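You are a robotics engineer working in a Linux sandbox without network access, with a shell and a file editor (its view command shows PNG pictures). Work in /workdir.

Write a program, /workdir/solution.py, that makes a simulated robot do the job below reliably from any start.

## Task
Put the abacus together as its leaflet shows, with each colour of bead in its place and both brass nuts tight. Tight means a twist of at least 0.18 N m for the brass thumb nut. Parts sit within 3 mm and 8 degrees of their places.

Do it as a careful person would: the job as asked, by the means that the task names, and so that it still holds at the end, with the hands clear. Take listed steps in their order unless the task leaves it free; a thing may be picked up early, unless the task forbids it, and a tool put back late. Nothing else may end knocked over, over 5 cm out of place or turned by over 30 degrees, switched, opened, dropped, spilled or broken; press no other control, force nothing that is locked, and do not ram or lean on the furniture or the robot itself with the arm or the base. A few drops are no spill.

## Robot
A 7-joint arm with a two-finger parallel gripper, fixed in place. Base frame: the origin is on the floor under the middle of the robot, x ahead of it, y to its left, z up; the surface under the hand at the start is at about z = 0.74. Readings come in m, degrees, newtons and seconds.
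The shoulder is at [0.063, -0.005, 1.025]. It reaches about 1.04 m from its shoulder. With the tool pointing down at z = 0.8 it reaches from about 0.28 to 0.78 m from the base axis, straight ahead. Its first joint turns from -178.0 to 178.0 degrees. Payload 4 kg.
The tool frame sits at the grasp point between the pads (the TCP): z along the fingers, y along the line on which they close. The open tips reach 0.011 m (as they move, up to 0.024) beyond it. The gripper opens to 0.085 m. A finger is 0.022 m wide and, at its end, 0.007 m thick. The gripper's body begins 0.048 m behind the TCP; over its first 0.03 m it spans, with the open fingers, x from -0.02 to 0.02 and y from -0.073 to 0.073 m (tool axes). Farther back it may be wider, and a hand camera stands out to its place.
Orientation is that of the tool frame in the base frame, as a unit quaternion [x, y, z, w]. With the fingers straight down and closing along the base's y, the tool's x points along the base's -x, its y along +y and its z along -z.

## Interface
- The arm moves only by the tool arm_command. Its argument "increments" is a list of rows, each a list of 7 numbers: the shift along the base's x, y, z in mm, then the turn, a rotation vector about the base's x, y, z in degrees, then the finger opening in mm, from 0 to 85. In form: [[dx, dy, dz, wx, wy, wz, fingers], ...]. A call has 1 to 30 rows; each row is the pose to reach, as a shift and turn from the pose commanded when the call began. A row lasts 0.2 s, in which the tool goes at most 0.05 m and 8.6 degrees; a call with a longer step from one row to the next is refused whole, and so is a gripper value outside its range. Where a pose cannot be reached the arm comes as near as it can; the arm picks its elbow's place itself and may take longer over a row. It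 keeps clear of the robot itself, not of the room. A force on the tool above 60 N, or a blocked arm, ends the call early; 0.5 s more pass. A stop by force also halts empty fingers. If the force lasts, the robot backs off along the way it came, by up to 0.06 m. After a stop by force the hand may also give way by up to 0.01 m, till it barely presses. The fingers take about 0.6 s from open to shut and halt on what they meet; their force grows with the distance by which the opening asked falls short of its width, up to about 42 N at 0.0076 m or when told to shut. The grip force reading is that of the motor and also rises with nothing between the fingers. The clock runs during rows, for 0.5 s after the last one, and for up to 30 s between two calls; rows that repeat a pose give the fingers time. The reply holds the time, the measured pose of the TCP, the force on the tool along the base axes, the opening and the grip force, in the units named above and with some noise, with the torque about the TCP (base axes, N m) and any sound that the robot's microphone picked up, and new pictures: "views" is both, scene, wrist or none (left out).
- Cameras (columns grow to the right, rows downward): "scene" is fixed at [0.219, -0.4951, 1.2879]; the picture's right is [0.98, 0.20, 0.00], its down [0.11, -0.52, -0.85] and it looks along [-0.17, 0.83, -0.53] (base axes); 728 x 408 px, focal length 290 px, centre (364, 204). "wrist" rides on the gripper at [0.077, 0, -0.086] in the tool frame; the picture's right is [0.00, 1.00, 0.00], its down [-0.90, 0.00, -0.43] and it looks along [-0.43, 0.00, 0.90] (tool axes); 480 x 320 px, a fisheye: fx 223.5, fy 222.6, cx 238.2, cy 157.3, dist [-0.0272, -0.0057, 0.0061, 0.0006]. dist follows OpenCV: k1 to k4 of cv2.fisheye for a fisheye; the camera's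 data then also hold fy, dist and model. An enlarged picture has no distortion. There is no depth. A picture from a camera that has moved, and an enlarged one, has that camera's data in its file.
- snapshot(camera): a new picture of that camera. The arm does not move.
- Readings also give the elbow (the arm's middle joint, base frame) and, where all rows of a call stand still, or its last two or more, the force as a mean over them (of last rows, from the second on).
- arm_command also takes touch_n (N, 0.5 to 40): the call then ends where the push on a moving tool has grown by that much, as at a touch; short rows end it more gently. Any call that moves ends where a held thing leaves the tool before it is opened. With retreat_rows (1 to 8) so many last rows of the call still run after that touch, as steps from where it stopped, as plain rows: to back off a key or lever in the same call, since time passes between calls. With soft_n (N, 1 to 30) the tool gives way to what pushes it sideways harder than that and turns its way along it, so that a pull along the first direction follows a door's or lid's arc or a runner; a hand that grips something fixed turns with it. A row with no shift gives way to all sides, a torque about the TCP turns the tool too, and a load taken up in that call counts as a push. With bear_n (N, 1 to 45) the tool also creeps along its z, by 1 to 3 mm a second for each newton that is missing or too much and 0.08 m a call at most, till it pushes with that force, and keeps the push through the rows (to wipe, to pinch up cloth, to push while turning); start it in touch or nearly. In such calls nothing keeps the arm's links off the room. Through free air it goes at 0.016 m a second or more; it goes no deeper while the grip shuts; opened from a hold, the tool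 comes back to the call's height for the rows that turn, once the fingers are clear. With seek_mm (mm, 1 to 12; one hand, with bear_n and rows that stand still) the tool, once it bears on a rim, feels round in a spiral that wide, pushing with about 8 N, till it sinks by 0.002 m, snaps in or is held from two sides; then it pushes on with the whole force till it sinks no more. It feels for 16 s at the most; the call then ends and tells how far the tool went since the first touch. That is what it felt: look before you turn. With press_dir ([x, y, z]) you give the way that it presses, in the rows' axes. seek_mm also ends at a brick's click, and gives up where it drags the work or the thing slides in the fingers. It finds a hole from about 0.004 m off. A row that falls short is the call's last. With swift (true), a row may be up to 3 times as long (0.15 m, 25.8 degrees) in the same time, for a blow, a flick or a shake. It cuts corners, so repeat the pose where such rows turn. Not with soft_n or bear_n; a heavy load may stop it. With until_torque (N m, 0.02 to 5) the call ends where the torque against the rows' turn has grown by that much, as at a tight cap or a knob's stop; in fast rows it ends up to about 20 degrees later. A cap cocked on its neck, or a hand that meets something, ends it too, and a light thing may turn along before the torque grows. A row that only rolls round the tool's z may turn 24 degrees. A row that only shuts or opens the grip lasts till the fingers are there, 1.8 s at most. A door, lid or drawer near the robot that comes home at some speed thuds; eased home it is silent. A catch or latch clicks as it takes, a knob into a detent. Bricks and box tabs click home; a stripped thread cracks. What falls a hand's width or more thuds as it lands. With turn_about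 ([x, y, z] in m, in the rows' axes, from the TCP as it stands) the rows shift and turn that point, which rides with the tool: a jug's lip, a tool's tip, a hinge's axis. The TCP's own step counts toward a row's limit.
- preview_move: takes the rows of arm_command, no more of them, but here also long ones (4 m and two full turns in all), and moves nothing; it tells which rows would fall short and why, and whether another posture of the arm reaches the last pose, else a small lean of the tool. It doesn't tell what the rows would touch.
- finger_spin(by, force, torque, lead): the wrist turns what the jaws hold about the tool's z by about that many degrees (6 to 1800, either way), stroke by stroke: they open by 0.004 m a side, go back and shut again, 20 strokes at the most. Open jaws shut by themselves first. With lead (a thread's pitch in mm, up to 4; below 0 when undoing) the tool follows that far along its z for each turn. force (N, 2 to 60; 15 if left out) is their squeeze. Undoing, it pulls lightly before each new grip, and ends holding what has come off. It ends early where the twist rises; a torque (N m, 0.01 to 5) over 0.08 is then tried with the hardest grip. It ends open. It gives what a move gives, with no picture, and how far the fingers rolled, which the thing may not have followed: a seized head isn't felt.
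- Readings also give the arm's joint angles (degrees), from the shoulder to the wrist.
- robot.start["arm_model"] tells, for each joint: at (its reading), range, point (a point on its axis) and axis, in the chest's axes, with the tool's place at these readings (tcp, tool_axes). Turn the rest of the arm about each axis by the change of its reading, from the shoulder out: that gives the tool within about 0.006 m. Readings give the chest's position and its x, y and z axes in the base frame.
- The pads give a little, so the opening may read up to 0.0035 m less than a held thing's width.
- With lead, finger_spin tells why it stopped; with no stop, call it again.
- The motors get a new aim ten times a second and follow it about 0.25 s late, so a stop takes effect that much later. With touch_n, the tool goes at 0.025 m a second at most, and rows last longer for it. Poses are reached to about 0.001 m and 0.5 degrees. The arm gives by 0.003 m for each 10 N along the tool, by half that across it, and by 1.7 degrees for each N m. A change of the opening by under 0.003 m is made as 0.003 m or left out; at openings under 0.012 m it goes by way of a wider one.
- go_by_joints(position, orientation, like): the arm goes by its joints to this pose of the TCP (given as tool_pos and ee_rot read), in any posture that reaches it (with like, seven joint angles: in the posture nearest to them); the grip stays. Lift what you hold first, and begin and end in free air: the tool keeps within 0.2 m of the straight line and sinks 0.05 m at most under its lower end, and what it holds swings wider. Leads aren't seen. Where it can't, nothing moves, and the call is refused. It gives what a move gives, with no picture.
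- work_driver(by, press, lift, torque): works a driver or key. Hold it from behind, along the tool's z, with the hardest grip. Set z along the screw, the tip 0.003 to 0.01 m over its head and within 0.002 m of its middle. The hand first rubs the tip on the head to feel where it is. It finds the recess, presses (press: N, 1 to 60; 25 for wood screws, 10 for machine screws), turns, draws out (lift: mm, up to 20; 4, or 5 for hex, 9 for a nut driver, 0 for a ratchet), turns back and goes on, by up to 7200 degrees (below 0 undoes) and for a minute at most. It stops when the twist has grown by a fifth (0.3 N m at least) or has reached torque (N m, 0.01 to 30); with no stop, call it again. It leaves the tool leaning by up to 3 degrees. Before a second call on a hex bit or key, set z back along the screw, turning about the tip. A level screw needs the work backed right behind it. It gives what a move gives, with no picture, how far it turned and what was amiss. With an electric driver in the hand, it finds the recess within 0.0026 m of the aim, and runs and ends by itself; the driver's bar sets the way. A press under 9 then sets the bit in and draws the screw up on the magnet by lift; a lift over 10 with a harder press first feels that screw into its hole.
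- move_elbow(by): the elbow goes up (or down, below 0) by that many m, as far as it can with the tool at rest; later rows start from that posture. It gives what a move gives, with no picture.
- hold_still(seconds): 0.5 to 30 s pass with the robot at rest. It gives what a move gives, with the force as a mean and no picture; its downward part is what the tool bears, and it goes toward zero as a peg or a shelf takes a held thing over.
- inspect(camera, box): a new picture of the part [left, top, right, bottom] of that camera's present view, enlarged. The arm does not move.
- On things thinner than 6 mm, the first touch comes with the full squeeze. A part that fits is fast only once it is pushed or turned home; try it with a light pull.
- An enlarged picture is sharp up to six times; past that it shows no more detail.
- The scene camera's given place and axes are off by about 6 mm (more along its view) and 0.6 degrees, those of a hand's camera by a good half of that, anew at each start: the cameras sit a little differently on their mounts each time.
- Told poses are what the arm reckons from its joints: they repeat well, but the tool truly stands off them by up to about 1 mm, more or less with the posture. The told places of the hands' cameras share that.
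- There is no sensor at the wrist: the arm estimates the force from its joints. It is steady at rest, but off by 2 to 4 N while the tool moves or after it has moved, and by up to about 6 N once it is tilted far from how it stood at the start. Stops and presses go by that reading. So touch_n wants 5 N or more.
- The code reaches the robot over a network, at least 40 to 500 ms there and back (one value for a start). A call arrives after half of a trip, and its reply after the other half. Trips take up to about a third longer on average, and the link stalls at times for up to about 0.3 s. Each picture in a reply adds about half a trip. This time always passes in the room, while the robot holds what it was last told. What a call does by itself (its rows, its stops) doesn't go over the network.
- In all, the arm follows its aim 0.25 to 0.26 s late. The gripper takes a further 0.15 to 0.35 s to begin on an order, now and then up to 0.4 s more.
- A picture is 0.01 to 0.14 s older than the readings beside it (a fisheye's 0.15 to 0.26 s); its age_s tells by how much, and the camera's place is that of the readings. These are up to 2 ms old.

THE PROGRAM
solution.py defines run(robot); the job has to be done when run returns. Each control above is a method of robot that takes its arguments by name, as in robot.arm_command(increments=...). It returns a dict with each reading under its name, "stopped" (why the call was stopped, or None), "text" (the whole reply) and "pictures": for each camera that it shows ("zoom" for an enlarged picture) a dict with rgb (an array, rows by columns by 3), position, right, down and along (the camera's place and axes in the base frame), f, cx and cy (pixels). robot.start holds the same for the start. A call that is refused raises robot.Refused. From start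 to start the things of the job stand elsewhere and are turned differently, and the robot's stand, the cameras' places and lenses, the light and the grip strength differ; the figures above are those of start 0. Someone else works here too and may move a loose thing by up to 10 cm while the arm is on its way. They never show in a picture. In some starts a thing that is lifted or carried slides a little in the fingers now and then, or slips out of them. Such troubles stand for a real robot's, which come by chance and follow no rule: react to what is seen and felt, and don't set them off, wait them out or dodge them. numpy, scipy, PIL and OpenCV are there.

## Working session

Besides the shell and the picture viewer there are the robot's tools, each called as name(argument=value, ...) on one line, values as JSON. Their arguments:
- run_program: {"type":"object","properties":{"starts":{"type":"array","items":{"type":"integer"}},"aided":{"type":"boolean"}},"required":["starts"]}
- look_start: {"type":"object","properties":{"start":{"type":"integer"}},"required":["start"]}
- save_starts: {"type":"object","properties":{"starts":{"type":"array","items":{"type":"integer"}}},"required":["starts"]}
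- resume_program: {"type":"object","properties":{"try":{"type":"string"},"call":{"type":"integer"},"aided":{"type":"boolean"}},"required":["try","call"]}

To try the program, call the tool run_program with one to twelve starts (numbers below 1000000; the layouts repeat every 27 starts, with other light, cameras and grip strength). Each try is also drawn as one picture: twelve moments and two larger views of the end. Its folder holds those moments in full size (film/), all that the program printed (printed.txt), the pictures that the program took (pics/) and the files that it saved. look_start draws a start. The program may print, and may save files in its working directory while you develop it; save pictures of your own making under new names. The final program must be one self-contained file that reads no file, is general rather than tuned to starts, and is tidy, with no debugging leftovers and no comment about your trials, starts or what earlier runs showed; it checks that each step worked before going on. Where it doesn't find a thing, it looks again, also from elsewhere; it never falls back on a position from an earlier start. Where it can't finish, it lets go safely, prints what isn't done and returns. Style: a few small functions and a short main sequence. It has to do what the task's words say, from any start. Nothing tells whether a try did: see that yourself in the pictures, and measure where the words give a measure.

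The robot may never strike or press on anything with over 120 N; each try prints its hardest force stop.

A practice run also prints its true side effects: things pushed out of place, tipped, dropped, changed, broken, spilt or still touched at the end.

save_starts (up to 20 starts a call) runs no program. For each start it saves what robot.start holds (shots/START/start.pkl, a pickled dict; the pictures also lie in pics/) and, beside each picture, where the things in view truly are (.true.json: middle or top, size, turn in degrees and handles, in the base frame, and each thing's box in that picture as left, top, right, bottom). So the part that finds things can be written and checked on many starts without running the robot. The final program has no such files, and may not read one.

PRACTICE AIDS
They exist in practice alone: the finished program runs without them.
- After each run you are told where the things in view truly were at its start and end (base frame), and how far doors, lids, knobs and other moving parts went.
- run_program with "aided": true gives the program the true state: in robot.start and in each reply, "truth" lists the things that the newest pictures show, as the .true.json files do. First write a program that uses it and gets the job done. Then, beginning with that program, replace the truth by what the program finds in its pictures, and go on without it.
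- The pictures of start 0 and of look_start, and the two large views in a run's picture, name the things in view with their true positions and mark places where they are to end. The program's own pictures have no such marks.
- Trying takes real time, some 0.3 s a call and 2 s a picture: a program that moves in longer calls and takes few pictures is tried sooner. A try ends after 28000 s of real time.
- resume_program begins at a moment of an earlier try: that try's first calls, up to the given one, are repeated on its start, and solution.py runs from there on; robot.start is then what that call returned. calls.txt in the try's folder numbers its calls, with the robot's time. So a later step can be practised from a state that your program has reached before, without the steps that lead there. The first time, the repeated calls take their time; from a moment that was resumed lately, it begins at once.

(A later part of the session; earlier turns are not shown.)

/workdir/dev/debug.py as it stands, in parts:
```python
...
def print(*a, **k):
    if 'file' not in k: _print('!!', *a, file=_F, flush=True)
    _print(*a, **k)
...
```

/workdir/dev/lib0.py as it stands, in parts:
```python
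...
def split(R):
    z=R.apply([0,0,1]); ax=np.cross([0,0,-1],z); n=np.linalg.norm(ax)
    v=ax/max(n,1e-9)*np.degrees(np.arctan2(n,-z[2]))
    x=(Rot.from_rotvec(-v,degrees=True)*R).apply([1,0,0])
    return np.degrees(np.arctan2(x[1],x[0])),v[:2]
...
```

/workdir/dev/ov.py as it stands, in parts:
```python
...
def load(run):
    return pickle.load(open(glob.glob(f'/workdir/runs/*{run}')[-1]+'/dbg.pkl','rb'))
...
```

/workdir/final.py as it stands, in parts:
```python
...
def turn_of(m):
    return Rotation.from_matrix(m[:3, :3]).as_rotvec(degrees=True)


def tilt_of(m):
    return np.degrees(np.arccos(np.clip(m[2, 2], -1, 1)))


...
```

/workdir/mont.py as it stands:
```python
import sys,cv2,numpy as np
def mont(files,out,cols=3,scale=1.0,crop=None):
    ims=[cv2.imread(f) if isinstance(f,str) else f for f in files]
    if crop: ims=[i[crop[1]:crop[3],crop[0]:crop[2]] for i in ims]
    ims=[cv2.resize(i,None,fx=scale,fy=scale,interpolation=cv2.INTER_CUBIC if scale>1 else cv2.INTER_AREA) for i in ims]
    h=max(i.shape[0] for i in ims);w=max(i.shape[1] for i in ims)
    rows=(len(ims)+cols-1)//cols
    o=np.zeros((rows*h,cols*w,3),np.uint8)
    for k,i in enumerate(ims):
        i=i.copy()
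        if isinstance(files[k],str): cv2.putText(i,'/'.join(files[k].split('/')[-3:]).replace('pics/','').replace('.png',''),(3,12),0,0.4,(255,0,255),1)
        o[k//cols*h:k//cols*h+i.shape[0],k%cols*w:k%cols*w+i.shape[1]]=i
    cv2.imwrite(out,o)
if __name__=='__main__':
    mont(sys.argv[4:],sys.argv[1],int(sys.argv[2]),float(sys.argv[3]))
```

run_program(starts=[4,8,16,21,10,24,15,25])

```text
start 4: the program ran to its end; ended at 1452 s after 488 calls; force stops 0; side effects: none; picture: runs/022_start4/film.png
truly, at the start (base frame, m): abacus frame middle [0.62, 0.286, 0.854], turned -45.0 degrees; brown bead middle [0.428, 0.255, 0.759], turned -180.0 degrees; yellow bead middle [0.675, 0.005, 0.759], turned 168.0 degrees; brown bead middle [0.517, 0.177, 0.759], turned -78.0 degrees; brown bead middle [0.363, 0.293, 0.759], turned 119.0 degrees; yellow bead middle [0.362, 0.414, 0.759], turned 124.0 degrees; brown bead middle [0.555, 0.111, 0.759], turned 136.0 degrees; brown bead middle [0.515, 0.561, 0.759], turned -137.0 degrees; yellow bead middle [0.754, 0.046, 0.759], turned 34.0 degrees; brown bead middle [0.807, -0.007, 0.759], turned 71.0 degrees; brown bead middle [0.472, 0.416, 0.759], turned 87.0 degrees; yellow bead middle [0.859, 0.062, 0.759], turned -159.0 degrees; brown bead middle [0.367, 0.564, 0.759], turned 123.0 degrees; red bead middle [0.725, 0.275, 0.759], turned -126.0 degrees; red bead middle [0.292, 0.466, 0.759], turned 125.0 degrees; red bead middle [0.735, -0.098, 0.759], turned 99.0 degrees
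truly, at the end (base frame, m): abacus frame middle [0.614, 0.282, 0.854], turned -45.0 degrees; brown bead middle [0.579, 0.316, 0.81], turned 133.0 degrees; yellow bead middle [0.614, 0.281, 0.81], turned 100.0 degrees; brown bead middle [0.65, 0.246, 0.79], turned -125.0 degrees; brown bead middle [0.65, 0.246, 0.83], turned 39.0 degrees; yellow bead middle [0.614, 0.282, 0.83], turned 23.0 degrees; brown bead middle [0.578, 0.316, 0.79], turned 87.0 degrees; brown bead middle [0.579, 0.316, 0.83], turned 127.0 degrees; yellow bead middle [0.614, 0.281, 0.79], turned -12.0 degrees; brown bead middle [0.65, 0.246, 0.85], turned 35.0 degrees; brown bead middle [0.65, 0.247, 0.81], turned -4.0 degrees; yellow bead middle [0.615, 0.281, 0.85], turned 155.0 degrees; brown bead middle [0.579, 0.316, 0.85], turned 8.0 degrees; red bead middle [0.649, 0.246, 0.906], turned 128.0 degrees; red bead middle [0.614, 0.281, 0.906], turned 23.0 degrees; red bead middle [0.578, 0.316, 0.906], turned 68.0 degrees
Trying again: the yellow bead does not lie as it was seen.
The abacus is together and both nuts are tight.

start 8: the program ran to its end; ended at 726 s after 418 calls; force stops 0; side effects: none; picture: runs/022_start8/film.png
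truly, at the start (base frame, m): abacus frame middle [0.576, 0.231, 0.854], turned 47.0 degrees; brown bead middle [0.361, 0.288, 0.759], turned 0.0 degrees; yellow bead middle [0.659, 0.143, 0.759], turned -101.0 degrees; brown bead middle [0.584, 0.042, 0.759], turned 39.0 degrees; brown bead middle [0.529, 0.359, 0.759], turned -73.0 degrees; yellow bead middle [0.225, 0.392, 0.759], turned -91.0 degrees; brown bead middle [0.593, 0.105, 0.759], turned -145.0 degrees; brown bead middle [0.551, 0.47, 0.759], turned -34.0 degrees; yellow bead middle [0.785, 0.234, 0.759], turned -151.0 degrees; brown bead middle [0.857, 0.006, 0.759], turned -18.0 degrees; brown bead middle [0.366, 0.543, 0.759], turned -12.0 degrees; yellow bead middle [0.61, 0.4, 0.759], turned -98.0 degrees; brown bead middle [0.436, 0.326, 0.759], turned 118.0 degrees; red bead middle [0.654, -0.033, 0.759], turned 159.0 degrees; red bead middle [0.282, 0.476, 0.759], turned 6.0 degrees; red bead middle [0.749, 0.133, 0.759], turned 180.0 degrees
truly, at the end (base frame, m): abacus frame middle [0.576, 0.231, 0.854], turned 47.0 degrees; brown bead middle [0.542, 0.195, 0.83], turned 2.0 degrees; yellow bead middle [0.577, 0.231, 0.79], turned -69.0 degrees; brown bead middle [0.61, 0.268, 0.81], turned 78.0 degrees; brown bead middle [0.61, 0.268, 0.79], turned -49.0 degrees; yellow bead middle [0.577, 0.231, 0.85], turned -97.0 degrees; brown bead middle [0.542, 0.194, 0.79], turned -27.0 degrees; brown bead middle [0.61, 0.268, 0.83], turned -26.0 degrees; yellow bead middle [0.576, 0.231, 0.83], turned -143.0 degrees; brown bead middle [0.857, 0.006, 0.759], turned -18.0 degrees; brown bead middle [0.543, 0.195, 0.85], turned -31.0 degrees; yellow bead middle [0.576, 0.231, 0.81], turned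 -61.0 degrees; brown bead middle [0.542, 0.194, 0.81], turned 135.0 degrees; red bead middle [0.654, -0.033, 0.759], turned 159.0 degrees; red bead middle [0.282, 0.476, 0.759], turned 6.0 degrees; red bead middle [0.749, 0.133, 0.759], turned 180.0 degrees
Trying again: no brown bead is to be seen.
Trying again: no brown bead is to be seen.
Trying again: no brown bead is to be seen.
Trying again: no brown bead is to be seen.
Trying again: no brown bead is to be seen.
Trying again: no brown bead is to be seen.
Trying again: no brown bead is to be seen.
Trying again: no brown bead is to be seen.
Stopped: a brown bead did not get to its place. Not done: brown bead, beam, red bead, red bead, red bead, top bar, nut, nut

start 16: the program ran to its end; ended at 1349 s after 543 calls; force stops 0; side effects: none; picture: runs/022_start16/film.png
truly, at the start (base frame, m): abacus frame middle [0.549, 0.357, 0.854], turned -45.0 degrees; brown bead middle [0.311, 0.32, 0.759], turned 175.0 degrees; yellow bead middle [0.645, -0.01, 0.759], turned 61.0 degrees; brown bead middle [0.58, 0.169, 0.759], turned -65.0 degrees; brown bead middle [0.31, 0.616, 0.759], turned 90.0 degrees; yellow bead middle [0.387, 0.366, 0.759], turned 153.0 degrees; brown bead middle [0.424, 0.24, 0.759], turned 129.0 degrees; brown bead middle [0.447, 0.175, 0.759], turned -123.0 degrees; yellow bead middle [0.573, 0.047, 0.759], turned -30.0 degrees; brown bead middle [0.819, 0.105, 0.759], turned -57.0 degrees; brown bead middle [0.404, 0.71, 0.753], turned -73.0 degrees; yellow bead middle [0.716, 0.166, 0.759], turned 156.0 degrees; brown bead middle [0.435, 0.322, 0.759], turned 59.0 degrees; red bead middle [0.695, -0.067, 0.75], turned 166.0 degrees; red bead middle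 [0.233, 0.552, 0.759], turned 90.0 degrees; red bead middle [0.532, 0.231, 0.759], turned 24.0 degrees
truly, at the end (base frame, m): abacus frame middle [0.548, 0.356, 0.854], turned -44.0 degrees; brown bead middle [0.583, 0.321, 0.83], turned 76.0 degrees; yellow bead middle [0.548, 0.356, 0.85], turned 4.0 degrees; brown bead middle [0.584, 0.321, 0.81], turned -126.0 degrees; brown bead middle [0.513, 0.392, 0.83], turned -41.0 degrees; yellow bead middle [0.548, 0.356, 0.79], turned 35.0 degrees; brown bead middle [0.512, 0.392, 0.79], turned 17.0 degrees; brown bead middle [0.512, 0.392, 0.81], turned 165.0 degrees; yellow bead middle [0.548, 0.356, 0.83], turned -83.0 degrees; brown bead middle [0.584, 0.321, 0.85], turned -120.0 degrees; brown bead middle [0.513, 0.391, 0.85], turned 121.0 degrees; yellow bead middle [0.548, 0.356, 0.81], turned 102.0 degrees; brown bead middle [0.584, 0.321, 0.79], turned 6.0 degrees; red bead middle [0.512, 0.391, 0.906], turned 152.0 degrees; red bead middle [0.548, 0.357, 0.906], turned -32.0 degrees; red bead middle [0.584, 0.322, 0.906], turned -5.0 degrees
Trying again: the brown bead needs a better grip.
Trying again: a part slipped out of the fingers.
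Trying again: the nut needs a better grip.
The abacus is together and both nuts are tight.

start 21: the program ran to its end; ended at 1247 s after 473 calls; force stops 0; side effects: none; picture: runs/022_start21/film.png
truly, at the start (base frame, m): abacus frame middle [0.514, 0.322, 0.854], turned -45.0 degrees; brown bead middle [0.269, 0.439, 0.759], turned 66.0 degrees; yellow bead middle [0.679, 0.022, 0.759], turned -138.0 degrees; brown bead middle [0.64, -0.03, 0.759], turned 76.0 degrees; brown bead middle [0.283, 0.285, 0.759], turned -144.0 degrees; yellow bead middle [0.252, 0.587, 0.759], turned 52.0 degrees; brown bead middle [0.449, 0.122, 0.759], turned -43.0 degrees; brown bead middle [0.386, 0.262, 0.759], turned -79.0 degrees; yellow bead middle [0.452, 0.223, 0.759], turned -104.0 degrees; brown bead middle [0.611, 0.164, 0.759], turned 42.0 degrees; brown bead middle [0.421, 0.516, 0.759], turned 76.0 degrees; yellow bead middle [0.602, 0.332, 0.759], turned -96.0 degrees; brown bead middle [0.407, 0.152, 0.759], turned -19.0 degrees; red bead middle [0.576, 0.008, 0.759], turned 166.0 degrees; red bead middle [0.227, 0.325, 0.759], turned 88.0 degrees; red bead middle [0.792, 0.065, 0.759], turned 127.0 degrees
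truly, at the end (base frame, m): abacus frame middle [0.514, 0.321, 0.854], turned -44.0 degrees; brown bead middle [0.55, 0.287, 0.85], turned -37.0 degrees; yellow bead middle [0.515, 0.322, 0.83], turned 159.0 degrees; brown bead middle [0.479, 0.356, 0.85], turned 40.0 degrees; brown bead middle [0.479, 0.356, 0.83], turned 164.0 degrees; yellow bead middle [0.515, 0.321, 0.85], turned -70.0 degrees; brown bead middle [0.479, 0.356, 0.81], turned -101.0 degrees; brown bead middle [0.55, 0.286, 0.79], turned -141.0 degrees; yellow bead middle [0.515, 0.321, 0.81], turned -173.0 degrees; brown bead middle [0.479, 0.357, 0.79], turned 7.0 degrees; brown bead middle [0.55, 0.286, 0.83], turned -40.0 degrees; yellow bead middle [0.515, 0.321, 0.79], turned 163.0 degrees; brown bead middle [0.55, 0.286, 0.81], turned -35.0 degrees; red bead middle [0.514, 0.321, 0.906], turned 119.0 degrees; red bead middle [0.55, 0.287, 0.906], turned -9.0 degrees; red bead middle [0.479, 0.356, 0.906], turned 77.0 degrees
Trying again: the brown bead does not lie as it was seen.
The abacus is together and both nuts are tight.

start 10: the program ran to its end; ended at 1230 s after 485 calls; force stops 0; side effects: none; picture: runs/022_start10/film.png
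truly, at the start (base frame, m): abacus frame middle [0.458, 0.17, 0.854], turned -141.0 degrees; brown bead middle [0.32, 0.17, 0.759], turned 154.0 degrees; yellow bead middle [0.654, -0.029, 0.759], turned 22.0 degrees; brown bead middle [0.59, 0.118, 0.759], turned 116.0 degrees; brown bead middle [0.315, 0.368, 0.759], turned 38.0 degrees; yellow bead middle [0.213, 0.315, 0.759], turned 52.0 degrees; brown bead middle [0.64, 0.069, 0.759], turned -58.0 degrees; brown bead middle [0.364, 0.424, 0.759], turned -117.0 degrees; yellow bead middle [0.789, -0.045, 0.759], turned -22.0 degrees; brown bead middle [0.58, -0.087, 0.759], turned -40.0 degrees; brown bead middle [0.271, 0.414, 0.759], turned -57.0 degrees; yellow bead middle [0.494, 0.008, 0.759], turned 36.0 degrees; brown bead middle [0.634, 0.19, 0.759], turned -49.0 degrees; red bead middle [0.651, -0.158, 0.759], turned 71.0 degrees; red bead middle [0.32, 0.274, 0.759], turned -145.0 degrees; red bead middle [0.565, 0.035, 0.759], turned -105.0 degrees
truly, at the end (base frame, m): abacus frame middle [0.457, 0.17, 0.854], turned -141.0 degrees; brown bead middle [0.418, 0.139, 0.79], turned 57.0 degrees; yellow bead middle [0.458, 0.17, 0.81], turned 65.0 degrees; brown bead middle [0.496, 0.202, 0.79], turned 172.0 degrees; brown bead middle [0.419, 0.139, 0.83], turned -16.0 degrees; yellow bead middle [0.458, 0.17, 0.83], turned 21.0 degrees; brown bead middle [0.496, 0.201, 0.81], turned -15.0 degrees; brown bead middle [0.496, 0.202, 0.83], turned -131.0 degrees; yellow bead middle [0.458, 0.17, 0.85], turned 16.0 degrees; brown bead middle [0.419, 0.139, 0.85], turned 11.0 degrees; brown bead middle [0.497, 0.202, 0.85], turned -77.0 degrees; yellow bead middle [0.458, 0.17, 0.79], turned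 67.0 degrees; brown bead middle [0.419, 0.138, 0.81], turned -28.0 degrees; red bead middle [0.496, 0.201, 0.906], turned 124.0 degrees; red bead middle [0.419, 0.138, 0.906], turned -121.0 degrees; red bead middle [0.458, 0.17, 0.906], turned -65.0 degrees
Trying again: the brown bead does not lie as it was seen.
The abacus is together and both nuts are tight.

start 24: the program ran to its end; ended at 1349 s after 488 calls; force stops 0; side effects: none; picture: runs/022_start24/film.png
truly, at the start (base frame, m): abacus frame middle [0.549, 0.216, 0.854], turned -45.0 degrees; brown bead middle [0.302, 0.392, 0.759], turned -11.0 degrees; yellow bead middle [0.526, -0.037, 0.759], turned 82.0 degrees; brown bead middle [0.609, 0.26, 0.759], turned -177.0 degrees; brown bead middle [0.313, 0.486, 0.759], turned 136.0 degrees; yellow bead middle [0.252, 0.442, 0.759], turned -108.0 degrees; brown bead middle [0.435, 0.056, 0.759], turned -68.0 degrees; brown bead middle [0.409, 0.544, 0.759], turned -119.0 degrees; yellow bead middle [0.864, 0.121, 0.75], turned -61.0 degrees; brown bead middle [0.754, -0.04, 0.759], turned 71.0 degrees; brown bead middle [0.372, 0.418, 0.759], turned -130.0 degrees; yellow bead middle [0.658, -0.012, 0.759], turned -144.0 degrees; brown bead middle [0.549, 0.338, 0.759], turned 170.0 degrees; red bead middle [0.481, 0.136, 0.759], turned 33.0 degrees; red bead middle [0.177, 0.363, 0.759], turned 179.0 degrees; red bead middle [0.638, 0.094, 0.759], turned 132.0 degrees
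truly, at the end (base frame, m): abacus frame middle [0.549, 0.215, 0.854], turned -45.0 degrees; brown bead middle [0.584, 0.18, 0.83], turned -144.0 degrees; yellow bead middle [0.55, 0.215, 0.81], turned 23.0 degrees; brown bead middle [0.584, 0.18, 0.79], turned 98.0 degrees; brown bead middle [0.514, 0.251, 0.85], turned 42.0 degrees; yellow bead middle [0.55, 0.215, 0.85], turned 145.0 degrees; brown bead middle [0.584, 0.18, 0.81], turned -82.0 degrees; brown bead middle [0.584, 0.18, 0.85], turned 161.0 degrees; yellow bead middle [0.55, 0.215, 0.83], turned -141.0 degrees; brown bead middle [0.513, 0.251, 0.83], turned 31.0 degrees; brown bead middle [0.514, 0.25, 0.81], turned 122.0 degrees; yellow bead middle [0.55, 0.215, 0.79], turned 163.0 degrees; brown bead middle [0.514, 0.251, 0.79], turned 102.0 degrees; red bead middle [0.584, 0.18, 0.906], turned 1.0 degrees; red bead middle [0.514, 0.25, 0.906], turned 0.0 degrees; red bead middle [0.549, 0.215, 0.906], turned 117.0 degrees
The abacus is together and both nuts are tight.

start 15: the program ran to its end; ended at 1182 s after 492 calls; force stops 0; side effects: none; picture: runs/022_start15/film.png
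truly, at the start (base frame, m): abacus frame middle [0.514, 0.316, 0.854], turned -45.0 degrees; brown bead middle [0.393, 0.195, 0.759], turned -41.0 degrees; yellow bead middle [0.691, -0.063, 0.753], turned -32.0 degrees; brown bead middle [0.515, 0.043, 0.759], turned 76.0 degrees; brown bead middle [0.328, 0.505, 0.759], turned 111.0 degrees; yellow bead middle [0.24, 0.326, 0.759], turned -170.0 degrees; brown bead middle [0.528, 0.163, 0.759], turned 96.0 degrees; brown bead middle [0.372, 0.329, 0.759], turned -47.0 degrees; yellow bead middle [0.672, 0.129, 0.759], turned -15.0 degrees; brown bead middle [0.801, 0.219, 0.759], turned 141.0 degrees; brown bead middle [0.241, 0.46, 0.759], turned 167.0 degrees; yellow bead middle [0.443, 0.104, 0.759], turned -99.0 degrees; brown bead middle [0.591, 0.34, 0.759], turned 19.0 degrees; red bead middle [0.705, 0.034, 0.759], turned 130.0 degrees; red bead middle [0.125, 0.431, 0.759], turned 132.0 degrees; red bead middle [0.748, 0.074, 0.759], turned -127.0 degrees
truly, at the end (base frame, m): abacus frame middle [0.514, 0.315, 0.854], turned -45.0 degrees; brown bead middle [0.479, 0.35, 0.81], turned -124.0 degrees; yellow bead middle [0.514, 0.315, 0.85], turned -32.0 degrees; brown bead middle [0.478, 0.35, 0.83], turned 39.0 degrees; brown bead middle [0.55, 0.28, 0.83], turned 13.0 degrees; yellow bead middle [0.513, 0.315, 0.83], turned 85.0 degrees; brown bead middle [0.55, 0.28, 0.81], turned 52.0 degrees; brown bead middle [0.479, 0.35, 0.79], turned 162.0 degrees; yellow bead middle [0.513, 0.315, 0.81], turned -87.0 degrees; brown bead middle [0.55, 0.28, 0.85], turned 53.0 degrees; brown bead middle [0.479, 0.35, 0.85], turned 51.0 degrees; yellow bead middle [0.514, 0.315, 0.79], turned -160.0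 degrees; brown bead middle [0.55, 0.279, 0.79], turned -85.0 degrees; red bead middle [0.514, 0.315, 0.906], turned 83.0 degrees; red bead middle [0.478, 0.35, 0.906], turned 13.0 degrees; red bead middle [0.549, 0.28, 0.906], turned 171.0 degrees
Trying again: the nut needs a better grip.
The abacus is together and both nuts are tight.

start 25: the program ran to its end; ended at 1264 s after 512 calls; force stops 0; side effects: none; picture: runs/022_start25/film.png
truly, at the start (base frame, m): abacus frame middle [0.468, 0.349, 0.854], turned 137.0 degrees; brown bead middle [0.274, 0.288, 0.759], turned 85.0 degrees; yellow bead middle [0.406, 0.148, 0.759], turned 85.0 degrees; brown bead middle [0.347, 0.21, 0.759], turned 166.0 degrees; brown bead middle [0.238, 0.491, 0.759], turned -114.0 degrees; yellow bead middle [0.31, 0.359, 0.759], turned -66.0 degrees; brown bead middle [0.535, 0.18, 0.759], turned 54.0 degrees; brown bead middle [0.314, 0.532, 0.759], turned 58.0 degrees; yellow bead middle [0.628, 0.078, 0.759], turned -125.0 degrees; brown bead middle [0.773, 0.228, 0.759], turned -166.0 degrees; brown bead middle [0.124, 0.508, 0.759], turned -179.0 degrees; yellow bead middle [0.647, 0.169, 0.759], turned -120.0 degrees; brown bead middle [0.353, 0.307, 0.759], turned 25.0 degrees; red bead middle [0.5, 0.049, 0.759], turned 119.0 degrees; red bead middle [0.206, 0.619, 0.759], turned -109.0 degrees; red bead middle [0.59, 0.013, 0.759], turned 162.0 degrees
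truly, at the end (base frame, m): abacus frame middle [0.47, 0.351, 0.854], turned 138.0 degrees; brown bead middle [0.433, 0.385, 0.81], turned -22.0 degrees; yellow bead middle [0.47, 0.352, 0.81], turned 36.0 degrees; brown bead middle [0.506, 0.318, 0.81], turned 93.0 degrees; brown bead middle [0.433, 0.385, 0.83], turned 122.0 degrees; yellow bead middle [0.47, 0.352, 0.79], turned 159.0 degrees; brown bead middle [0.433, 0.385, 0.79], turned -25.0 degrees; brown bead middle [0.506, 0.318, 0.83], turned -54.0 degrees; yellow bead middle [0.47, 0.351, 0.85], turned 176.0 degrees; brown bead middle [0.507, 0.318, 0.85], turned 99.0 degrees; brown bead middle [0.433, 0.385, 0.85], turned 50.0 degrees; yellow bead middle [0.47, 0.351, 0.83], turned 143.0 degrees; brown bead middle [0.506, 0.317, 0.79], turned -103.0 degrees; red bead middle [0.507, 0.318, 0.906], turned 74.0 degrees; red bead middle [0.433, 0.385, 0.906], turned 133.0 degrees; red bead middle [0.47, 0.352, 0.906], turned 117.0 degrees
Trying again: the bead sits badly in the fingers.
Trying again: a part slipped out of the fingers.
The abacus is together and both nuts are tight.
```

```bash
cd /workdir && python3 rep.py 022 | cut -c1-260 | uniq
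```

```text
022_start4 stock 19 plans 39 pinpo 2,3,55 track 80,82,83 check 79,84,87 is_fi 67,67,67 room 2.5 pitch 0 30 real 2223
   yellow bead [ 0. 62.] the yellow bead does not lie as it was seen.
   nut in -1.1,-20.8,0.1 z85.2/540 seen -0.7,0.4,3.9 z80.3/720 z80.7/720 z81.3/244T
   nut in 0.0,-18.8,0.6 touch85.7 z84.4/540 seen 1.9,0.3,4.7 z80.8/720 z79.9/720 z82.3/219T
022_start8 stock 18 plans 22 pinpo 96,96,97 track 87,88,88 check 89,90,90 is_fi 66,67,67 room 10.3 pitch 0 10 real 811.
   brown bead [ 50. 102.] no brown bead is to be seen.

022_start10 stock 19 plans 39 pinpo 5,5,62 track 84,85,86 check 79,82,86 is_fi 9,10,68 room 7.2 pitch 0 20 real 2012
   brown bead [-50.  42.] the brown bead does not lie as it was seen.
   nut in -0.4,-18.7,-0.5 touch85.2 z83.7/540 seen -0.3,0.9,4.4 z80.1/720 z80.4/720 z81.6/173T
   nut in -0.2,-18.3,0.1 touch85.0 z83.9/540 seen 0.2,-0.2,3.9 z80.6/720 z80.9/720 z83.2/191T
022_start15 stock 19 plans 40 pinpo 55,57,61 track 79,82,84 check 80,81,88 is_fi 16,18,69 room 12.2 pitch -20 30 real 2058
   slide brown bead [-50. 102.] v69 0.91 0 0 3 0 0 0
   slide beam [  0. 140.] v87 0.96 0 0 -3 0 -1 0
   slide red bead [ 50. 158.] v105 0.95 0 0 3 0 1 0
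   nut [-98. 212.] the nut needs a better grip.
   nut seen -2.1,4.0,-18.5 seen -2.6,1.3,-17.9 in -0.5,-20.0,0.4 z85.8/540 seen -0.8,0.0,3.4 z79.8/720 z80.6/720 z82.9/183T
   nut in -0.0,-18.4,-0.2 touch88.8 z87.5/540 seen 0.1,0.4,4.4 z81.5/720 z81.2/720 z82.3/165T
022_start16 stock 19 plans 44 pinpo 55,56,56 track 79,82,85 check 68,83,85 is_fi 13,15,15 room 9.9 pitch 0 50 real 2182
   slide brown bead [-50.  62.] v33 0.94 0 0 -1 0 3 0
   slide yellow bead [ 0. 82.] v57 0.93 0 0 4 0 0 0
   slide yellow bead [  0. 102.] v75 0.95 0 0 3 0 0 0
   brown bead [ 50. 102.] the brown bead needs a better grip.
   LOST . 744/916 go<pick_up [ 36.9 707.4 822.5   0.3   0.3 -22. ]
   nut [-98. 212.] a part slipped out of the fingers.
   nut [-98. 212.] the nut needs a better grip.
   nut seen -2.9,2.9,-21.4 seen -2.5,-2.5,-25.7 seen -3.7,-1.1,-15.0 seen -3.6,0.4,-14.6 in 0.0,-19.6,0.2 touch86.6 z84.5/540 seen -0.6,0.6,6.0 z80.7/720 z79.7/720 z82.1/182T
   nut in -0.6,-18.4,-0.4 z84.0/540 seen 0.1,0.1,5.4 z80.9/720 z80.6/720 z81.7/177T
022_start21 stock 19 plans 39 pinpo 2,4,62 track 80,81,83 check 77,80,83 is_fi 68,69,70 room 10.4 pitch 0 20 real 2230
   slide brown bead [50. 42.] v27 0.87 0 0 0 0 3 0
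   brown bead [-50. 102.] the brown bead does not lie as it was seen.
   slide brown bead [-50. 102.] v73 0.92 -1 1 3 0 -3 0
   nut in -0.0,-19.8,0.1 z85.6/540 seen 0.3,-0.7,3.0 z80.4/720 z79.9/720 z81.9/183T
   nut in -0.7,-19.0,-0.4 touch85.3 z83.7/540 seen 0.3,1.5,3.8 z80.6/720 z80.5/720 z81.9/158T
022_start24 stock 19 plans 38 pinpo 61,61,62 track 77,80,82 check 65,73,81 is_fi 63,65,65 room 5.5 pitch -10 20 real 2194
   nut in -0.9,-18.7,0.1 touch85.2 z84.1/540 seen -0.4,-0.1,4.0 z80.3/720 z81.1/720 z83.0/183T
   nut in -0.3,-19.0,0.5 touch85.5 z84.2/540 seen -0.2,-0.2,3.7 z80.6/720 z79.7/720 z82.2/163T
022_start25 stock 19 plans 42 pinpo 61,61,63 track 81,83,83 check 57,64,85 is_fi 68,68,69 room 18.4 pitch 0 10 real 2197
   slide yellow bead [ 0. 62.] v39 0.64 -7 0 1 -1 3 0
   slide yellow bead [ 0. 62.] v40 0.58 -3 -1 2 0 -1 0
   yellow bead [ 0. 62.] the bead sits badly in the fingers.
   slide yellow bead [ 0. 82.] v64 0.98 0 0 4 0 -1 0
   LOST . 467/546 go<carry_near [ 19.1 560.9 819.8  -0.   -0.    7.2]
   yellow bead [  0. 102.] a part slipped out of the fingers.
   nut in -0.2,-18.0,-0.4 touch84.9 z83.3/540 seen 0.1,0.3,3.7 z81.5/720 z80.1/720 z83.2/481T
   nut in -0.7,-17.3,-0.3 touch83.4 z82.3/540 seen 1.1,0.1,4.5 z80.7/720 z80.8/720 z81.9/155T
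```

```bash
cd /workdir && cat src/c_vision.py && cat dev/debug.py && cat dev/ov.py && ls dev
```

```text
# ---------------------------------------------------------------- vision

def sample(image, uv):
    flat = np.reshape(uv, (-1, uv.shape[-2], 2)).astype(np.float32)
    values = cv2.remap(image, flat, None, cv2.INTER_LINEAR, borderMode=cv2.BORDER_REPLICATE)
    return values.reshape(uv.shape[:-1] + image.shape[2:])


def edge_field(rgb):
    """Edge directions as complex numbers of twice the angle; clear edges have a length near 1."""
    red, green, blue = np.moveaxis(np.sqrt(rgb + 10), -1, 0)
    layers = np.dstack([(red + green + blue) / 3, 1.5 * (red - green), green - blue])
    slope = cv2.Scharr(layers, -1, 1, 0) + 1j * cv2.Scharr(layers, -1, 0, 1)
    return ((slope ** 2).sum(2) / ((abs(slope) ** 2).sum(2) + 2.5 ** 2)).astype(np.complex64)


def camera_pose(picture):
    axes = Rotation.from_matrix(np.column_stack([picture[k] for k in ("right", "down", "along")]))
    return pose(np.multiply(picture["position"], 1000), axes.as_rotvec(degrees=True))


class View:
    """An enlarged wrist picture; `mount` is the shared correction of the camera's told place."""

    def __init__(self, picture, mount):
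        self.told, self.mount, self.f = camera_pose(picture), mount, picture["f"]
        self.centre = np.array([picture["cx"], picture["cy"]]) - 0.5
        self.rgb = cv2.GaussianBlur(picture["rgb"].astype(np.float32), (0, 0), 0.8)
        self.field = edge_field(self.rgb)[..., None].view(np.float32)
        self.free = np.zeros(self.rgb.shape[:2], np.uint8)
        self.free[4:-4, 4:-4] = 1

    def hide(self, corners):
        cv2.fillConvexPoly(self.free, cv2.convexHull(self.pixels(corners).astype(np.int32)), 0)

    @property
    def camera(self):
        return self.told @ self.mount

    def project(self, local):
        return local[..., :2] / np.maximum(local[..., 2:], 1) * self.f + self.centre

    def pixels(self, points):
        return self.project(moved(inv(self.camera), points))

    def scale(self, thing):
        """Pixels per mm at the thing."""
        return self.f / max(50, (inv(self.camera) @ thing.pose)[2, 3])

    def trace(self, thing):
        """The thing's outline: its points, their pixels and normals, and which of them are in sight."""
        local = inv(self.camera) @ thing.pose
        points, directions = np.hsplit(thing.shape.outline(inv(local)[:3, 3]), 2)
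        uv = self.project(moved(local, points))
        along = self.project(moved(local, points + 0.01 * directions)) - uv
        return points, uv, unit(along[:, ::-1] * (1, -1)), sample(self.free, uv) > 0

    def agreement(self, thing, shifts=((0, 0),)):
        """How well the picture's edges follow the outline, for each shift of it in pixels."""
        _, uv, normals, seen = self.trace(thing)
        x, y = normals.T * seen
        field = sample(self.field, uv + np.array(shifts)[:, None])
        total = field[..., 0] @ (x * x - y * y) + field[..., 1] @ (2 * x * y)
        return total / max(seen.sum(), 0.4 * len(seen))

    def matches(self, thing, reach):
        """Outline points, their normals, the strong edges within `reach` pixels of them, and weights."""
        points, uv, normals, seen = self.trace(thing)
        steps = np.arange(-reach - 1, reach + 1.1, 0.5)
        across = uv[:, None] + steps[:, None] * normals[:, None]
        profile = sum(sample(self.rgb, across + k * normals[:, None, ::-1] * (1, -1)) for k in (-1, 0, 1)) / 3
        slope = norm(profile[:, 2:] - profile[:, :-2], axis=2)
        before, here, after, steps = slope[:, :-2], slope[:, 1:-1], slope[:, 2:], steps[2:-2]
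        merit = here * ((here >= after) & (here > before)) * np.exp(-(steps / reach) ** 2)
        best = np.arange(len(uv)), merit.argmax(1)
        bend = np.minimum(before[best] - 2 * here[best] + after[best], -1e-6)
        offset = steps[best[1]] + 0.25 * np.clip((before[best] - after[best]) / bend, -1, 1)
        weights = np.clip((merit[best] - 1.5) / 6, 0, 1) * seen
        return points, normals, uv + offset[:, None] * normals, weights


def solve(start, spread, sightings, tolerance):
    """Least-squares pose, and change of the camera's mount, for (view, matches) pairs.

    `spread` tells how uncertain the pose's six coordinates are, and then those of the mount, if any.
    """
    def unpack(x):
        x = np.pad(x * spread, (0, 12 - len(x)))
        return start @ pose(x[:3], x[3:6]), pose(x[6:9], x[9:])

    def misfit(x):
        at, mount = unpack(x)
        errors = [x]
        for view, (points, normals, edges, weights) in sightings:
            uv = view.project(moved(inv(view.camera @ mount) @ at, points))
            error = ((uv - edges) * normals).sum(1) / tolerance
            errors.append(weights * np.sign(error) * np.sqrt(np.log1p(error ** 2)))
        return np.concatenate(errors)

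    return unpack(least_squares(misfit, np.zeros(len(spread)), max_nfev=8).x)


def measure(view, thing, spread, slack, variants=(np.eye(4),)):
    """The thing as the view shows it, up to `slack` from where it was thought to be."""
    scale = view.scale(thing)
    steps = np.linspace(-slack, slack, 2 * int(min(slack * scale, 22)) + 3) * scale
    shifts = np.array(list(product(steps, steps)))
    scores = np.array([view.agreement(replace(thing, pose=thing.pose @ v), shifts) for v in variants])
    variant, shift = np.unravel_index(scores.argmax(), scores.shape)
    move = view.camera[:3, :2] @ shifts[shift] / scale
    ray = thing.pose[:3, 3] - view.camera[:3, 3]
    start = pose(move - ray * move[2] / ray[2]) @ thing.pose @ variants[variant]
    found = replace(thing, pose=start)
    spread = (*spread[:5], 0) if thing.shape.is_round else spread
    for reach in (max(3, round(1.5 * scale)), 3, 2):
        found.pose, _ = solve(start, spread, [(view, view.matches(found, reach))], reach / 4)
    found.score = view.agreement(found)[0]
    return found


def pinpoint(view, part):
    """A loose part as a close view shows it; for a nut that includes which way up it is."""
    spread = (3, 3, 6, 5, 5, 0) if part.shape.is_round else (3, 3, 2, 0.5, 1, 1)
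    ways = [np.eye(4), DOWN] if part.shape is NUT else [np.eye(4)]
    fits = [measure(view, measure(view, part, spread, 5, [way]), spread, 2) for way in ways]
    return max(fits, key=lambda fit: fit.score)


def scan(views, shape, cell, floor, most):
    """Likely things of that shape, from the edges in the views as they would lie seen from above."""
    size = 384
    middle = np.mean([view.camera[:2, 3] for view in views], axis=0)
    x, y = np.meshgrid(*(m + cell * (np.arange(size) - size / 2) for m in middle))
    ground = np.dstack([x, y, np.full_like(x, MAT_TOP + shape.origin_z + shape.scan_z)])
    field = cover = 0
    for view in views:
        uv = view.pixels(ground)
        free = sample(view.free, uv)
        field, cover = field + edge_field(sample(view.rgb, uv)) * free, cover + free
    spectrum = fft.fft2(field / np.maximum(cover, 1))
    outline = shape.outline((0.1, 0.1, 1000))
    outline = outline[abs(outline[:, 2] - shape.scan_z) < 3]
    best, best_yaw = np.zeros((2, size, size), np.float32)
    for yaw in [0] if shape.is_round else np.arange(0, 180, np.degrees(1.5 * cell / shape.half[0])):
        columns, rows, _ = np.round(moved(yawed(yaw), outline[:, :3]) / cell).astype(int).T
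        template = np.zeros((size, size), np.complex64)
        np.add.at(template, (rows, columns), -(moved(yawed(yaw), outline[:, 3:]) @ (1, 1j, 0)) ** 2)
        score = fft.ifft2(spectrum * fft.fft2(template).conj()).real / len(outline)
        best_yaw[score > best], best = yaw, np.maximum(score, best)
    peaks = zip(*np.nonzero((best > floor) & (best == cv2.dilate(best, np.ones((11, 11))))))
    things = [Thing(shape, pose((x[p], y[p], MAT_TOP + shape.origin_z), (0, 0, best_yaw[p])), best[p]) for p in peaks]
    return sorted(things, key=lambda thing: -thing.score)[:most]


def colour_of(view, part):
    rings = np.vstack([arc((1, 0, 0), 0, z, radius, 24) for z, radius in ((0.8, 0.43), (0.6, 0.62), (0.4, 0.81))])
    red, green, blue = sample(view.rgb, view.pixels(moved(part.pose, rings[:, :3] * part.shape.half))).T
    vivid = (red + 5) / (blue + 5) >= np.median((red + 5) / (blue + 5))
    hue = np.median(((green - blue) / np.maximum(red - blue, 1))[vivid])
    return "red" if hue < 0.15 else "brown" if hue < 0.55 else "yellow"


def tilts(angle, ways):
    return [pose(turn=angle * yawed(way)[:3, 0]) for way in range(0, 360, 360 // ways)]


def spot(view, thorough):
    """The parts that lie in plain sight; a thorough search also takes overturned nuts."""
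    flat, parts = [np.eye(4)], []
    propped = [pose((0, 0, 2 * abs(slope)), (0, slope, 0)) for slope in (-9, -5, 5, 9)]
    for guess in scan([view], BEAD, 2, 0.45, 20):
        parts.append(measure(view, guess, (5, 5, 8, 8, 8, 0), 4, flat + tilts(28, 8)))
    for guess, shape in product(scan([view], TOP_BAR, 2, 0.4, 8), (BEAM, TOP_BAR)):
        parts.append(measure(view, replace(guess, shape=shape), (5, 5, 4, 0.5, 1, 2), 6, flat + propped * thorough))
    for guess in scan([view], NUT, 2, 0.55, 8):
        parts.append(measure(view, guess, (5, 5, 5, 2, 2, 0), 4))
    if thorough:
        for guess, ways in product(scan([view], NUT, 2, 0.35, 10), (tilts(25, 6), tilts(90, 24), [DOWN])):
            if colour_of(view, guess) == "yellow":
                parts.append(measure(view, guess, (5, 5, 5, 4, 4, 0), 6, ways))
    parts = [t for t in parts if t.score * view.trace(t)[3].mean() > 0.72]
    return [replace(t, colour=colour_of(view, t)) if t.shape is BEAD else t for t in parts]




# ======== DEBUG HOOKS (development only)
import pickle, sys, time, os
np.set_printoptions(suppress=True, precision=1, linewidth=220)
_V, _M, _F = [], [], open('dbg.txt', 'w')
def _p(*a): print(*a, file=_F, flush=True)
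_print = print
def print(*a, **k):
    if 'file' not in k: _print('!!', *a, file=_F, flush=True)
    _print(*a, **k)
def _s(m): return f'{m[:3,3]} {turn_of(m).round(2).tolist()}'
_vi = View.__init__
def _vinit(self, picture, mount):
    _vi(self, picture, mount); self.n = len(_V)
    d = {k: v for k, v in picture.items() if k != 'rgb'}; d['png'] = cv2.imencode('.png', picture['rgb'])[1]; d['free'] = self.free; d['tool'] = _A[0].tool; d['opening'] = _A[0].opening
    _V.append(d)
View.__init__ = _vinit
_A, _D = [], []; _T0 = time.time()
_ai = Arm.__init__
def _ainit(self, robot): _A.append(self); _ai(self, robot)
Arm.__init__ = _ainit
_di = Desk.__init__
def _dinit(self, arm): _D.append(self); _di(self, arm)
Desk.__init__ = _dinit
_me = measure
def measure(view, thing, *a, **k):
    r = _me(view, thing, *a, **k); f = sys._getframe(1)
    while f.f_code.co_name.startswith('<'): f = f.f_back
    who = f.f_code.co_name
    _M.append((view.n, who, r.shape.name, [(t.shape.name, t.pose) for t in getattr(r.shape.outline, 'keywords', {}).get('fitted', [])], thing.pose, r.pose, r.score))
    if who != 'spot':
        extra = ''
        if who == 'check_load': extra = f' inhand {_s(inv(_A[0].tool @ DOWN) @ r.pose)} onframe {(inv(_D[0].frame.pose) @ r.pose)[:3,3]}'
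        _p(f'  v{view.n} {who} {r.shape.name} {r.score:.2f} d {_s(inv(thing.pose) @ r.pose)}{extra}')
    return r
_no = Arm.note
def _note(self, r):
    _no(self, r); f = sys._getframe(1); chain = []
    while f and f.f_code.co_name not in ('run', 'install', '_install'): chain.append(f.f_code.co_name); f = f.f_back
    ex = [l for l in r['text'].split('\n') if l.split(':')[0] not in ('clock','tool_pos','ee_rot','force','wrist_torque','opening','gripper_force','joint angles','elbow','chest position','chest axes') and not l.startswith(('joints allow', 'mean force'))]
    err = ''
    path = sys._getframe(1).f_locals.get('path')
    if path: err = f'err {(self.tool - path[-1])[:3,3]} {norm(turn_of(self.tool @ inv(path[-1]))):.2f}'
    _p(f"    . {r['clock']:.0f}/{time.time()-_T0:.0f} {'<'.join(chain[1:4])} {to_polar(self.tool)} {err} op {self.opening:.1f} F {r['force']} T {r['wrist_torque'][2]} q {np.round(r['joint angles']).astype(int).tolist()}", *(['##', str(r['stopped'])[:70], [e[:70] for e in ex if not e.startswith('stopped')]] if ex or r['stopped'] else []))
    return r
Arm.note = _note
_pg = Desk.plan_grip
def _plan(self, part, *a):
    r = _pg(self, part, *a); t = part.pose @ r
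    _p(f'  plan {part.colour} {part.shape.name} {part.pose[:3,3]} tilt {tilt_of(part.pose):.0f} sc {part.score:.2f} hold {r[:3,3]} pitch {pitch_of(r):.0f} polar {to_polar(t)} room {clearance([t], 2*part.shape.half[1]+PLAY, self.obstacles(part))}')
    return r
Desk.plan_grip = _plan
_ex = Desk.explore
def _explore(self):
    _ex(self); _p('mount', _s(self.arm.mount), 'frame', _s(self.frame.pose), 'mat', _s(self.mat.pose))
    for t in self.loose: _p(f'  stock {t.colour} {t.shape.name} {t.pose[:3,3]} tilt {tilt_of(t.pose):.0f} {t.score:.2f}')
Desk.explore = _explore
_in = install
def install(desk, *a):
    _p('INSTALL', a[0].name, a[0].pose[[0,2],3]); _in(desk, *a)
_run = run
def run(robot):
    t0 = time.time()
    try: _run(robot)
    finally:
        for d in _V: d['free'] = cv2.imencode('.png', d['free'])[1]
        pickle.dump(dict(views=_V, meas=_M, mount=_A[0].mount, frame=_D[0].frame and _D[0].frame.pose, mat=_D[0].mat and _D[0].mat.pose), open('dbg.pkl', 'wb'))
        _p('real', time.time() - t0, 'cpu', time.process_time())
"""ov.py RUN cols scale view-numbers...  -> tmp/a.png with the fitted outlines"""
import pickle,sys,glob
sys.path.insert(0,'/workdir')
from mont import mont
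from final import *
np.set_printoptions(suppress=True,precision=1,linewidth=200)
def load(run):
    return pickle.load(open(glob.glob(f'/workdir/runs/*{run}')[-1]+'/dbg.pkl','rb'))
def getview(D,n):
    d=dict(D['views'][n]); d['rgb']=cv2.imdecode(d['png'],1); v=View(d,D['mount']); v.free=cv2.imdecode(d['free'],0); v.raw=d['rgb']; v.tool=d['tool']; return v
SH={s.name:s for s in list(globals().values()) if isinstance(s,Shape)}
def thing(m,k=5):
    s=SH[m[2]]
    if s is FRAME: s=replace(s,outline=partial(frame_outline,fitted=[Thing(SH[n],p) for n,p in m[3]]))
    return Thing(s,m[k],m[6])
def draw(im,v,t,col=(255,0,255)):
    _,uv,_,seen=v.trace(t)
    for p in uv[seen]: cv2.circle(im,tuple(np.round(p*2+.5).astype(int)),1,col,-1)
    if seen.any(): cv2.putText(im,f'{t.shape.name[:4]}{t.score*100:.0f}',tuple((uv[seen].mean(0)*2+[-40,56]).astype(int)),0,.8,(255,255,0),2)
def canvas(v,n):
    im=cv2.resize(v.raw[...,::-1],None,fx=2,fy=2); cv2.putText(im,str(n),(5,30),0,1,(0,255,255),2); return im
if __name__=='__main__':
    D=load(sys.argv[1]); ims=[]
    for n in map(int,sys.argv[4:]):
        v=getview(D,n); im=canvas(v,n)
        for m in D['meas']:
            if m[0]==n and (m[1]!='spot' or m[6]>.7): draw(im,v,thing(m))
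        ims.append(im)
    mont(ims,'/workdir/tmp/a.png',int(sys.argv[2]),float(sys.argv[3])/2)
debug.py
ends.py
exp_flip.py
exp_flip2.py
exp_nut.py
exp_torque.py
geo.py
geo2.py
geo3.py
geo4.py
lib0.py
m1.py
m2.py
m3.py
meas.py
ov.py
survey_probe.py
t1.py
t2.py
t3.py
t4.py
t5.py
t_nut.py
t_re.py
```

```bash
cd /workdir && grep -E "^mount|  stock" runs/022_start8/dbg.txt; export OMP_NUM_THREADS=1; python3 dev/ov.py 022_start8 2 1 3 4 5 6
```

```text
mount [ 1.8 -2.3  4.9] [0.28, -0.28, -0.39] frame [576.4 231.5 748.5] [0.0, 0.0, 47.34] mat [426.9 399.  748.5] [0.0, 0.0, -44.88]
  stock  nut [446.8 491.9 750.8] tilt 2 0.99
  stock  nut [451.3 212.6 752.3] tilt 4 0.99
  stock yellow bead [659.4 142.7 758.1] tilt 2 0.98
  stock yellow bead [611.  401.7 755.2] tilt 2 0.98
  stock yellow bead [788.  234.2 757. ] tilt 1 0.98
  stock  beam [459.9 608.5 757.2] tilt 0 0.98
  stock brown bead [594.1 104.9 755.2] tilt 2 0.98
  stock brown bead [437.2 326.3 756.3] tilt 2 0.97
  stock yellow bead [224.1 393.4 754.1] tilt 1 0.97
  stock brown bead [529.4 359.4 757.8] tilt 1 0.97
  stock red bead [283.8 476.4 754.5] tilt 2 0.97
  stock red bead [657.1 -34.  752.1] tilt 2 0.97
  stock brown bead [556.5 473.4 748.8] tilt 2 0.97
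  stock brown bead [585.4  39.5 750.5] tilt 2 0.96
  stock red bead [752.7 136.4 749.4] tilt 2 0.96
  stock brown bead [361.8 287.9 756.3] tilt 2 0.96
  stock brown bead [371.4 546.3 747.4] tilt 2 0.96
  stock  top bar [933.4 196.7 755. ] tilt 3 0.94
```

View /workdir/tmp/a.png

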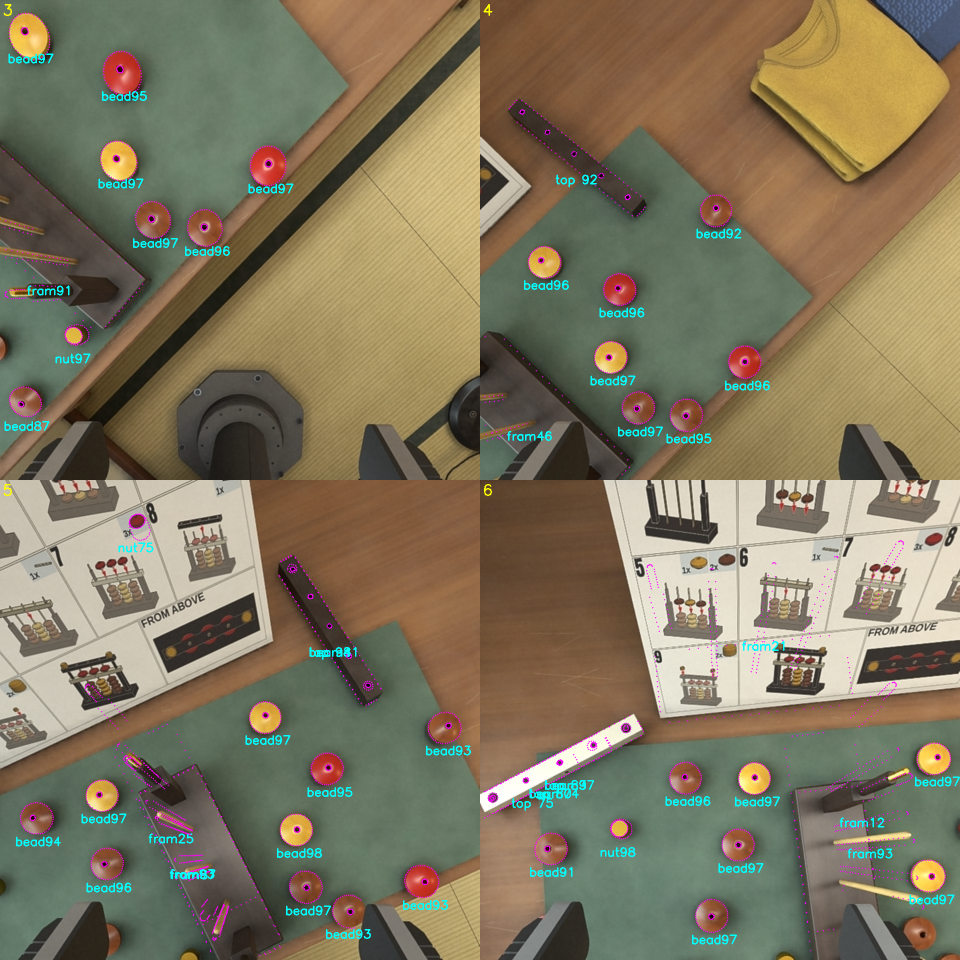

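```bash
cd /workdir && export OMP_NUM_THREADS=1; cat > tmp/q.py <<'E'
import sys; sys.path.insert(0,'dev')
from ov import *
D=load('022_start8')
for m in D['meas']:
    if m[2]=='bead' and norm(m[5][:2,3]-(857,6))<30: print(m[0],m[1],m[5][:3,3],round(tilt_of(m[5])),round(m[6],2), D['views'][m[0]]['tool'][:3,3])
import glob
# z statistics of all accepted-looking spot results
for r in sorted(glob.glob('runs/022_*')+glob.glob('runs/015_*')):
    D=load(r.split('/')[-1])
    zs={}
    for m in D['meas']:
        if m[1]=='spot' and m[6]>0.88 and m[0]<12: zs.setdefault(m[2],[]).append(m[5][2,3])
    print(r,D['mount'][:3,3],turn_of(D['mount']).round(2).tolist(),{k:np.percentile(v,[0,50,100]).round().tolist() for k,v in zs.items() if k in('bead','nut')})
E
python3 tmp/q.py | cut -c1-200 | awk 'NR<=10 || /runs/'
```

```text
4 spot [864.    6.1 747.1] 2 0.92 [ 610.2    0.1 1109.9]
5 spot [863.5   0.7 748.6] 1 0.93 [ 576.1  189.1 1110.1]
80 spot [861.    4.4 754.3] 2 0.95 [ 518.   105.8 1110. ]
81 spot [867.3   9.9 745.5] 4 0.96 [ 521.2  -90.2 1109.9]
82 spot [865.3   9.9 748.1] 2 0.95 [ 668.3 -117.9 1109.7]
83 spot [861.3   3.1 749.1] 2 0.94 [ 672.4   97.6 1110.2]
92 spot [865.4   3.5 747.4] 1 0.93 [ 552.2   86.8 1109.5]
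100 spot [863.4   5.9 747.6] 2 0.94 [ 589.4    0.4 1110.1]
103 spot [859.1   6.6 752.5] 3 0.94 [ 738.1  -46.7 1110.4]
104 spot [860.4   0.4 747.7] 2 0.94 [ 713.2  187.5 1110.2]
runs/015_start20 [-1.1 -3.7 -0.2] [0.39, -0.0, 0.31] {'bead': [750.0, 757.0, 763.0], 'nut': [749.0, 754.0, 757.0]}
runs/015_start26 [-4.1 -3.   2.7] [0.11, 0.13, 0.0] {'bead': [747.0, 754.0, 762.0], 'nut': [752.0, 754.0, 758.0]}
runs/015_start7 [-4.1 -4.2 -1.2] [0.15, 0.47, 0.04] {'bead': [746.0, 753.0, 759.0], 'nut': [750.0, 752.0, 754.0]}
runs/015_start9 [-1.6 -2.7 -3.6] [0.05, 0.05, 0.23] {'bead': [747.0, 758.0, 764.0], 'nut': [748.0, 753.0, 754.0]}
runs/022_start10 [-3.7  0.7 -2.3] [0.39, 0.22, 0.36] {'bead': [746.0, 753.0, 765.0], 'nut': [749.0, 753.0, 757.0]}
runs/022_start15 [ 1.1  1.  -7.3] [0.08, 0.0, -0.2] {'bead': [746.0, 754.0, 761.0], 'nut': [752.0, 756.0, 762.0]}
runs/022_start16 [-2.  -2.2  1.4] [0.37, -0.15, -0.36] {'bead': [741.0, 753.0, 760.0], 'nut': [751.0, 754.0, 756.0]}
runs/022_start21 [-0.7 -0.7 -1.4] [0.18, -0.1, -0.12] {'bead': [745.0, 754.0, 761.0], 'nut': [751.0, 754.0, 758.0]}
runs/022_start24 [-2.2 -1.  -1.8] [-0.07, -0.06, 0.14] {'bead': [749.0, 755.0, 762.0], 'nut': [748.0, 755.0, 757.0]}
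runs/022_start25 [-0.8 -2.6 -1.4] [0.45, 0.11, 0.23] {'bead': [747.0, 754.0, 760.0], 'nut': [752.0, 755.0, 760.0]}
runs/022_start4 [-2.7  0.3  4. ] [0.0, 0.21, -0.07] {'bead': [748.0, 756.0, 763.0], 'nut': [749.0, 754.0, 757.0]}
runs/022_start8 [ 1.8 -2.3  4.9] [0.28, -0.28, -0.39] {'bead': [746.0, 752.0, 758.0], 'nut': [750.0, 752.0, 755.0]}
```

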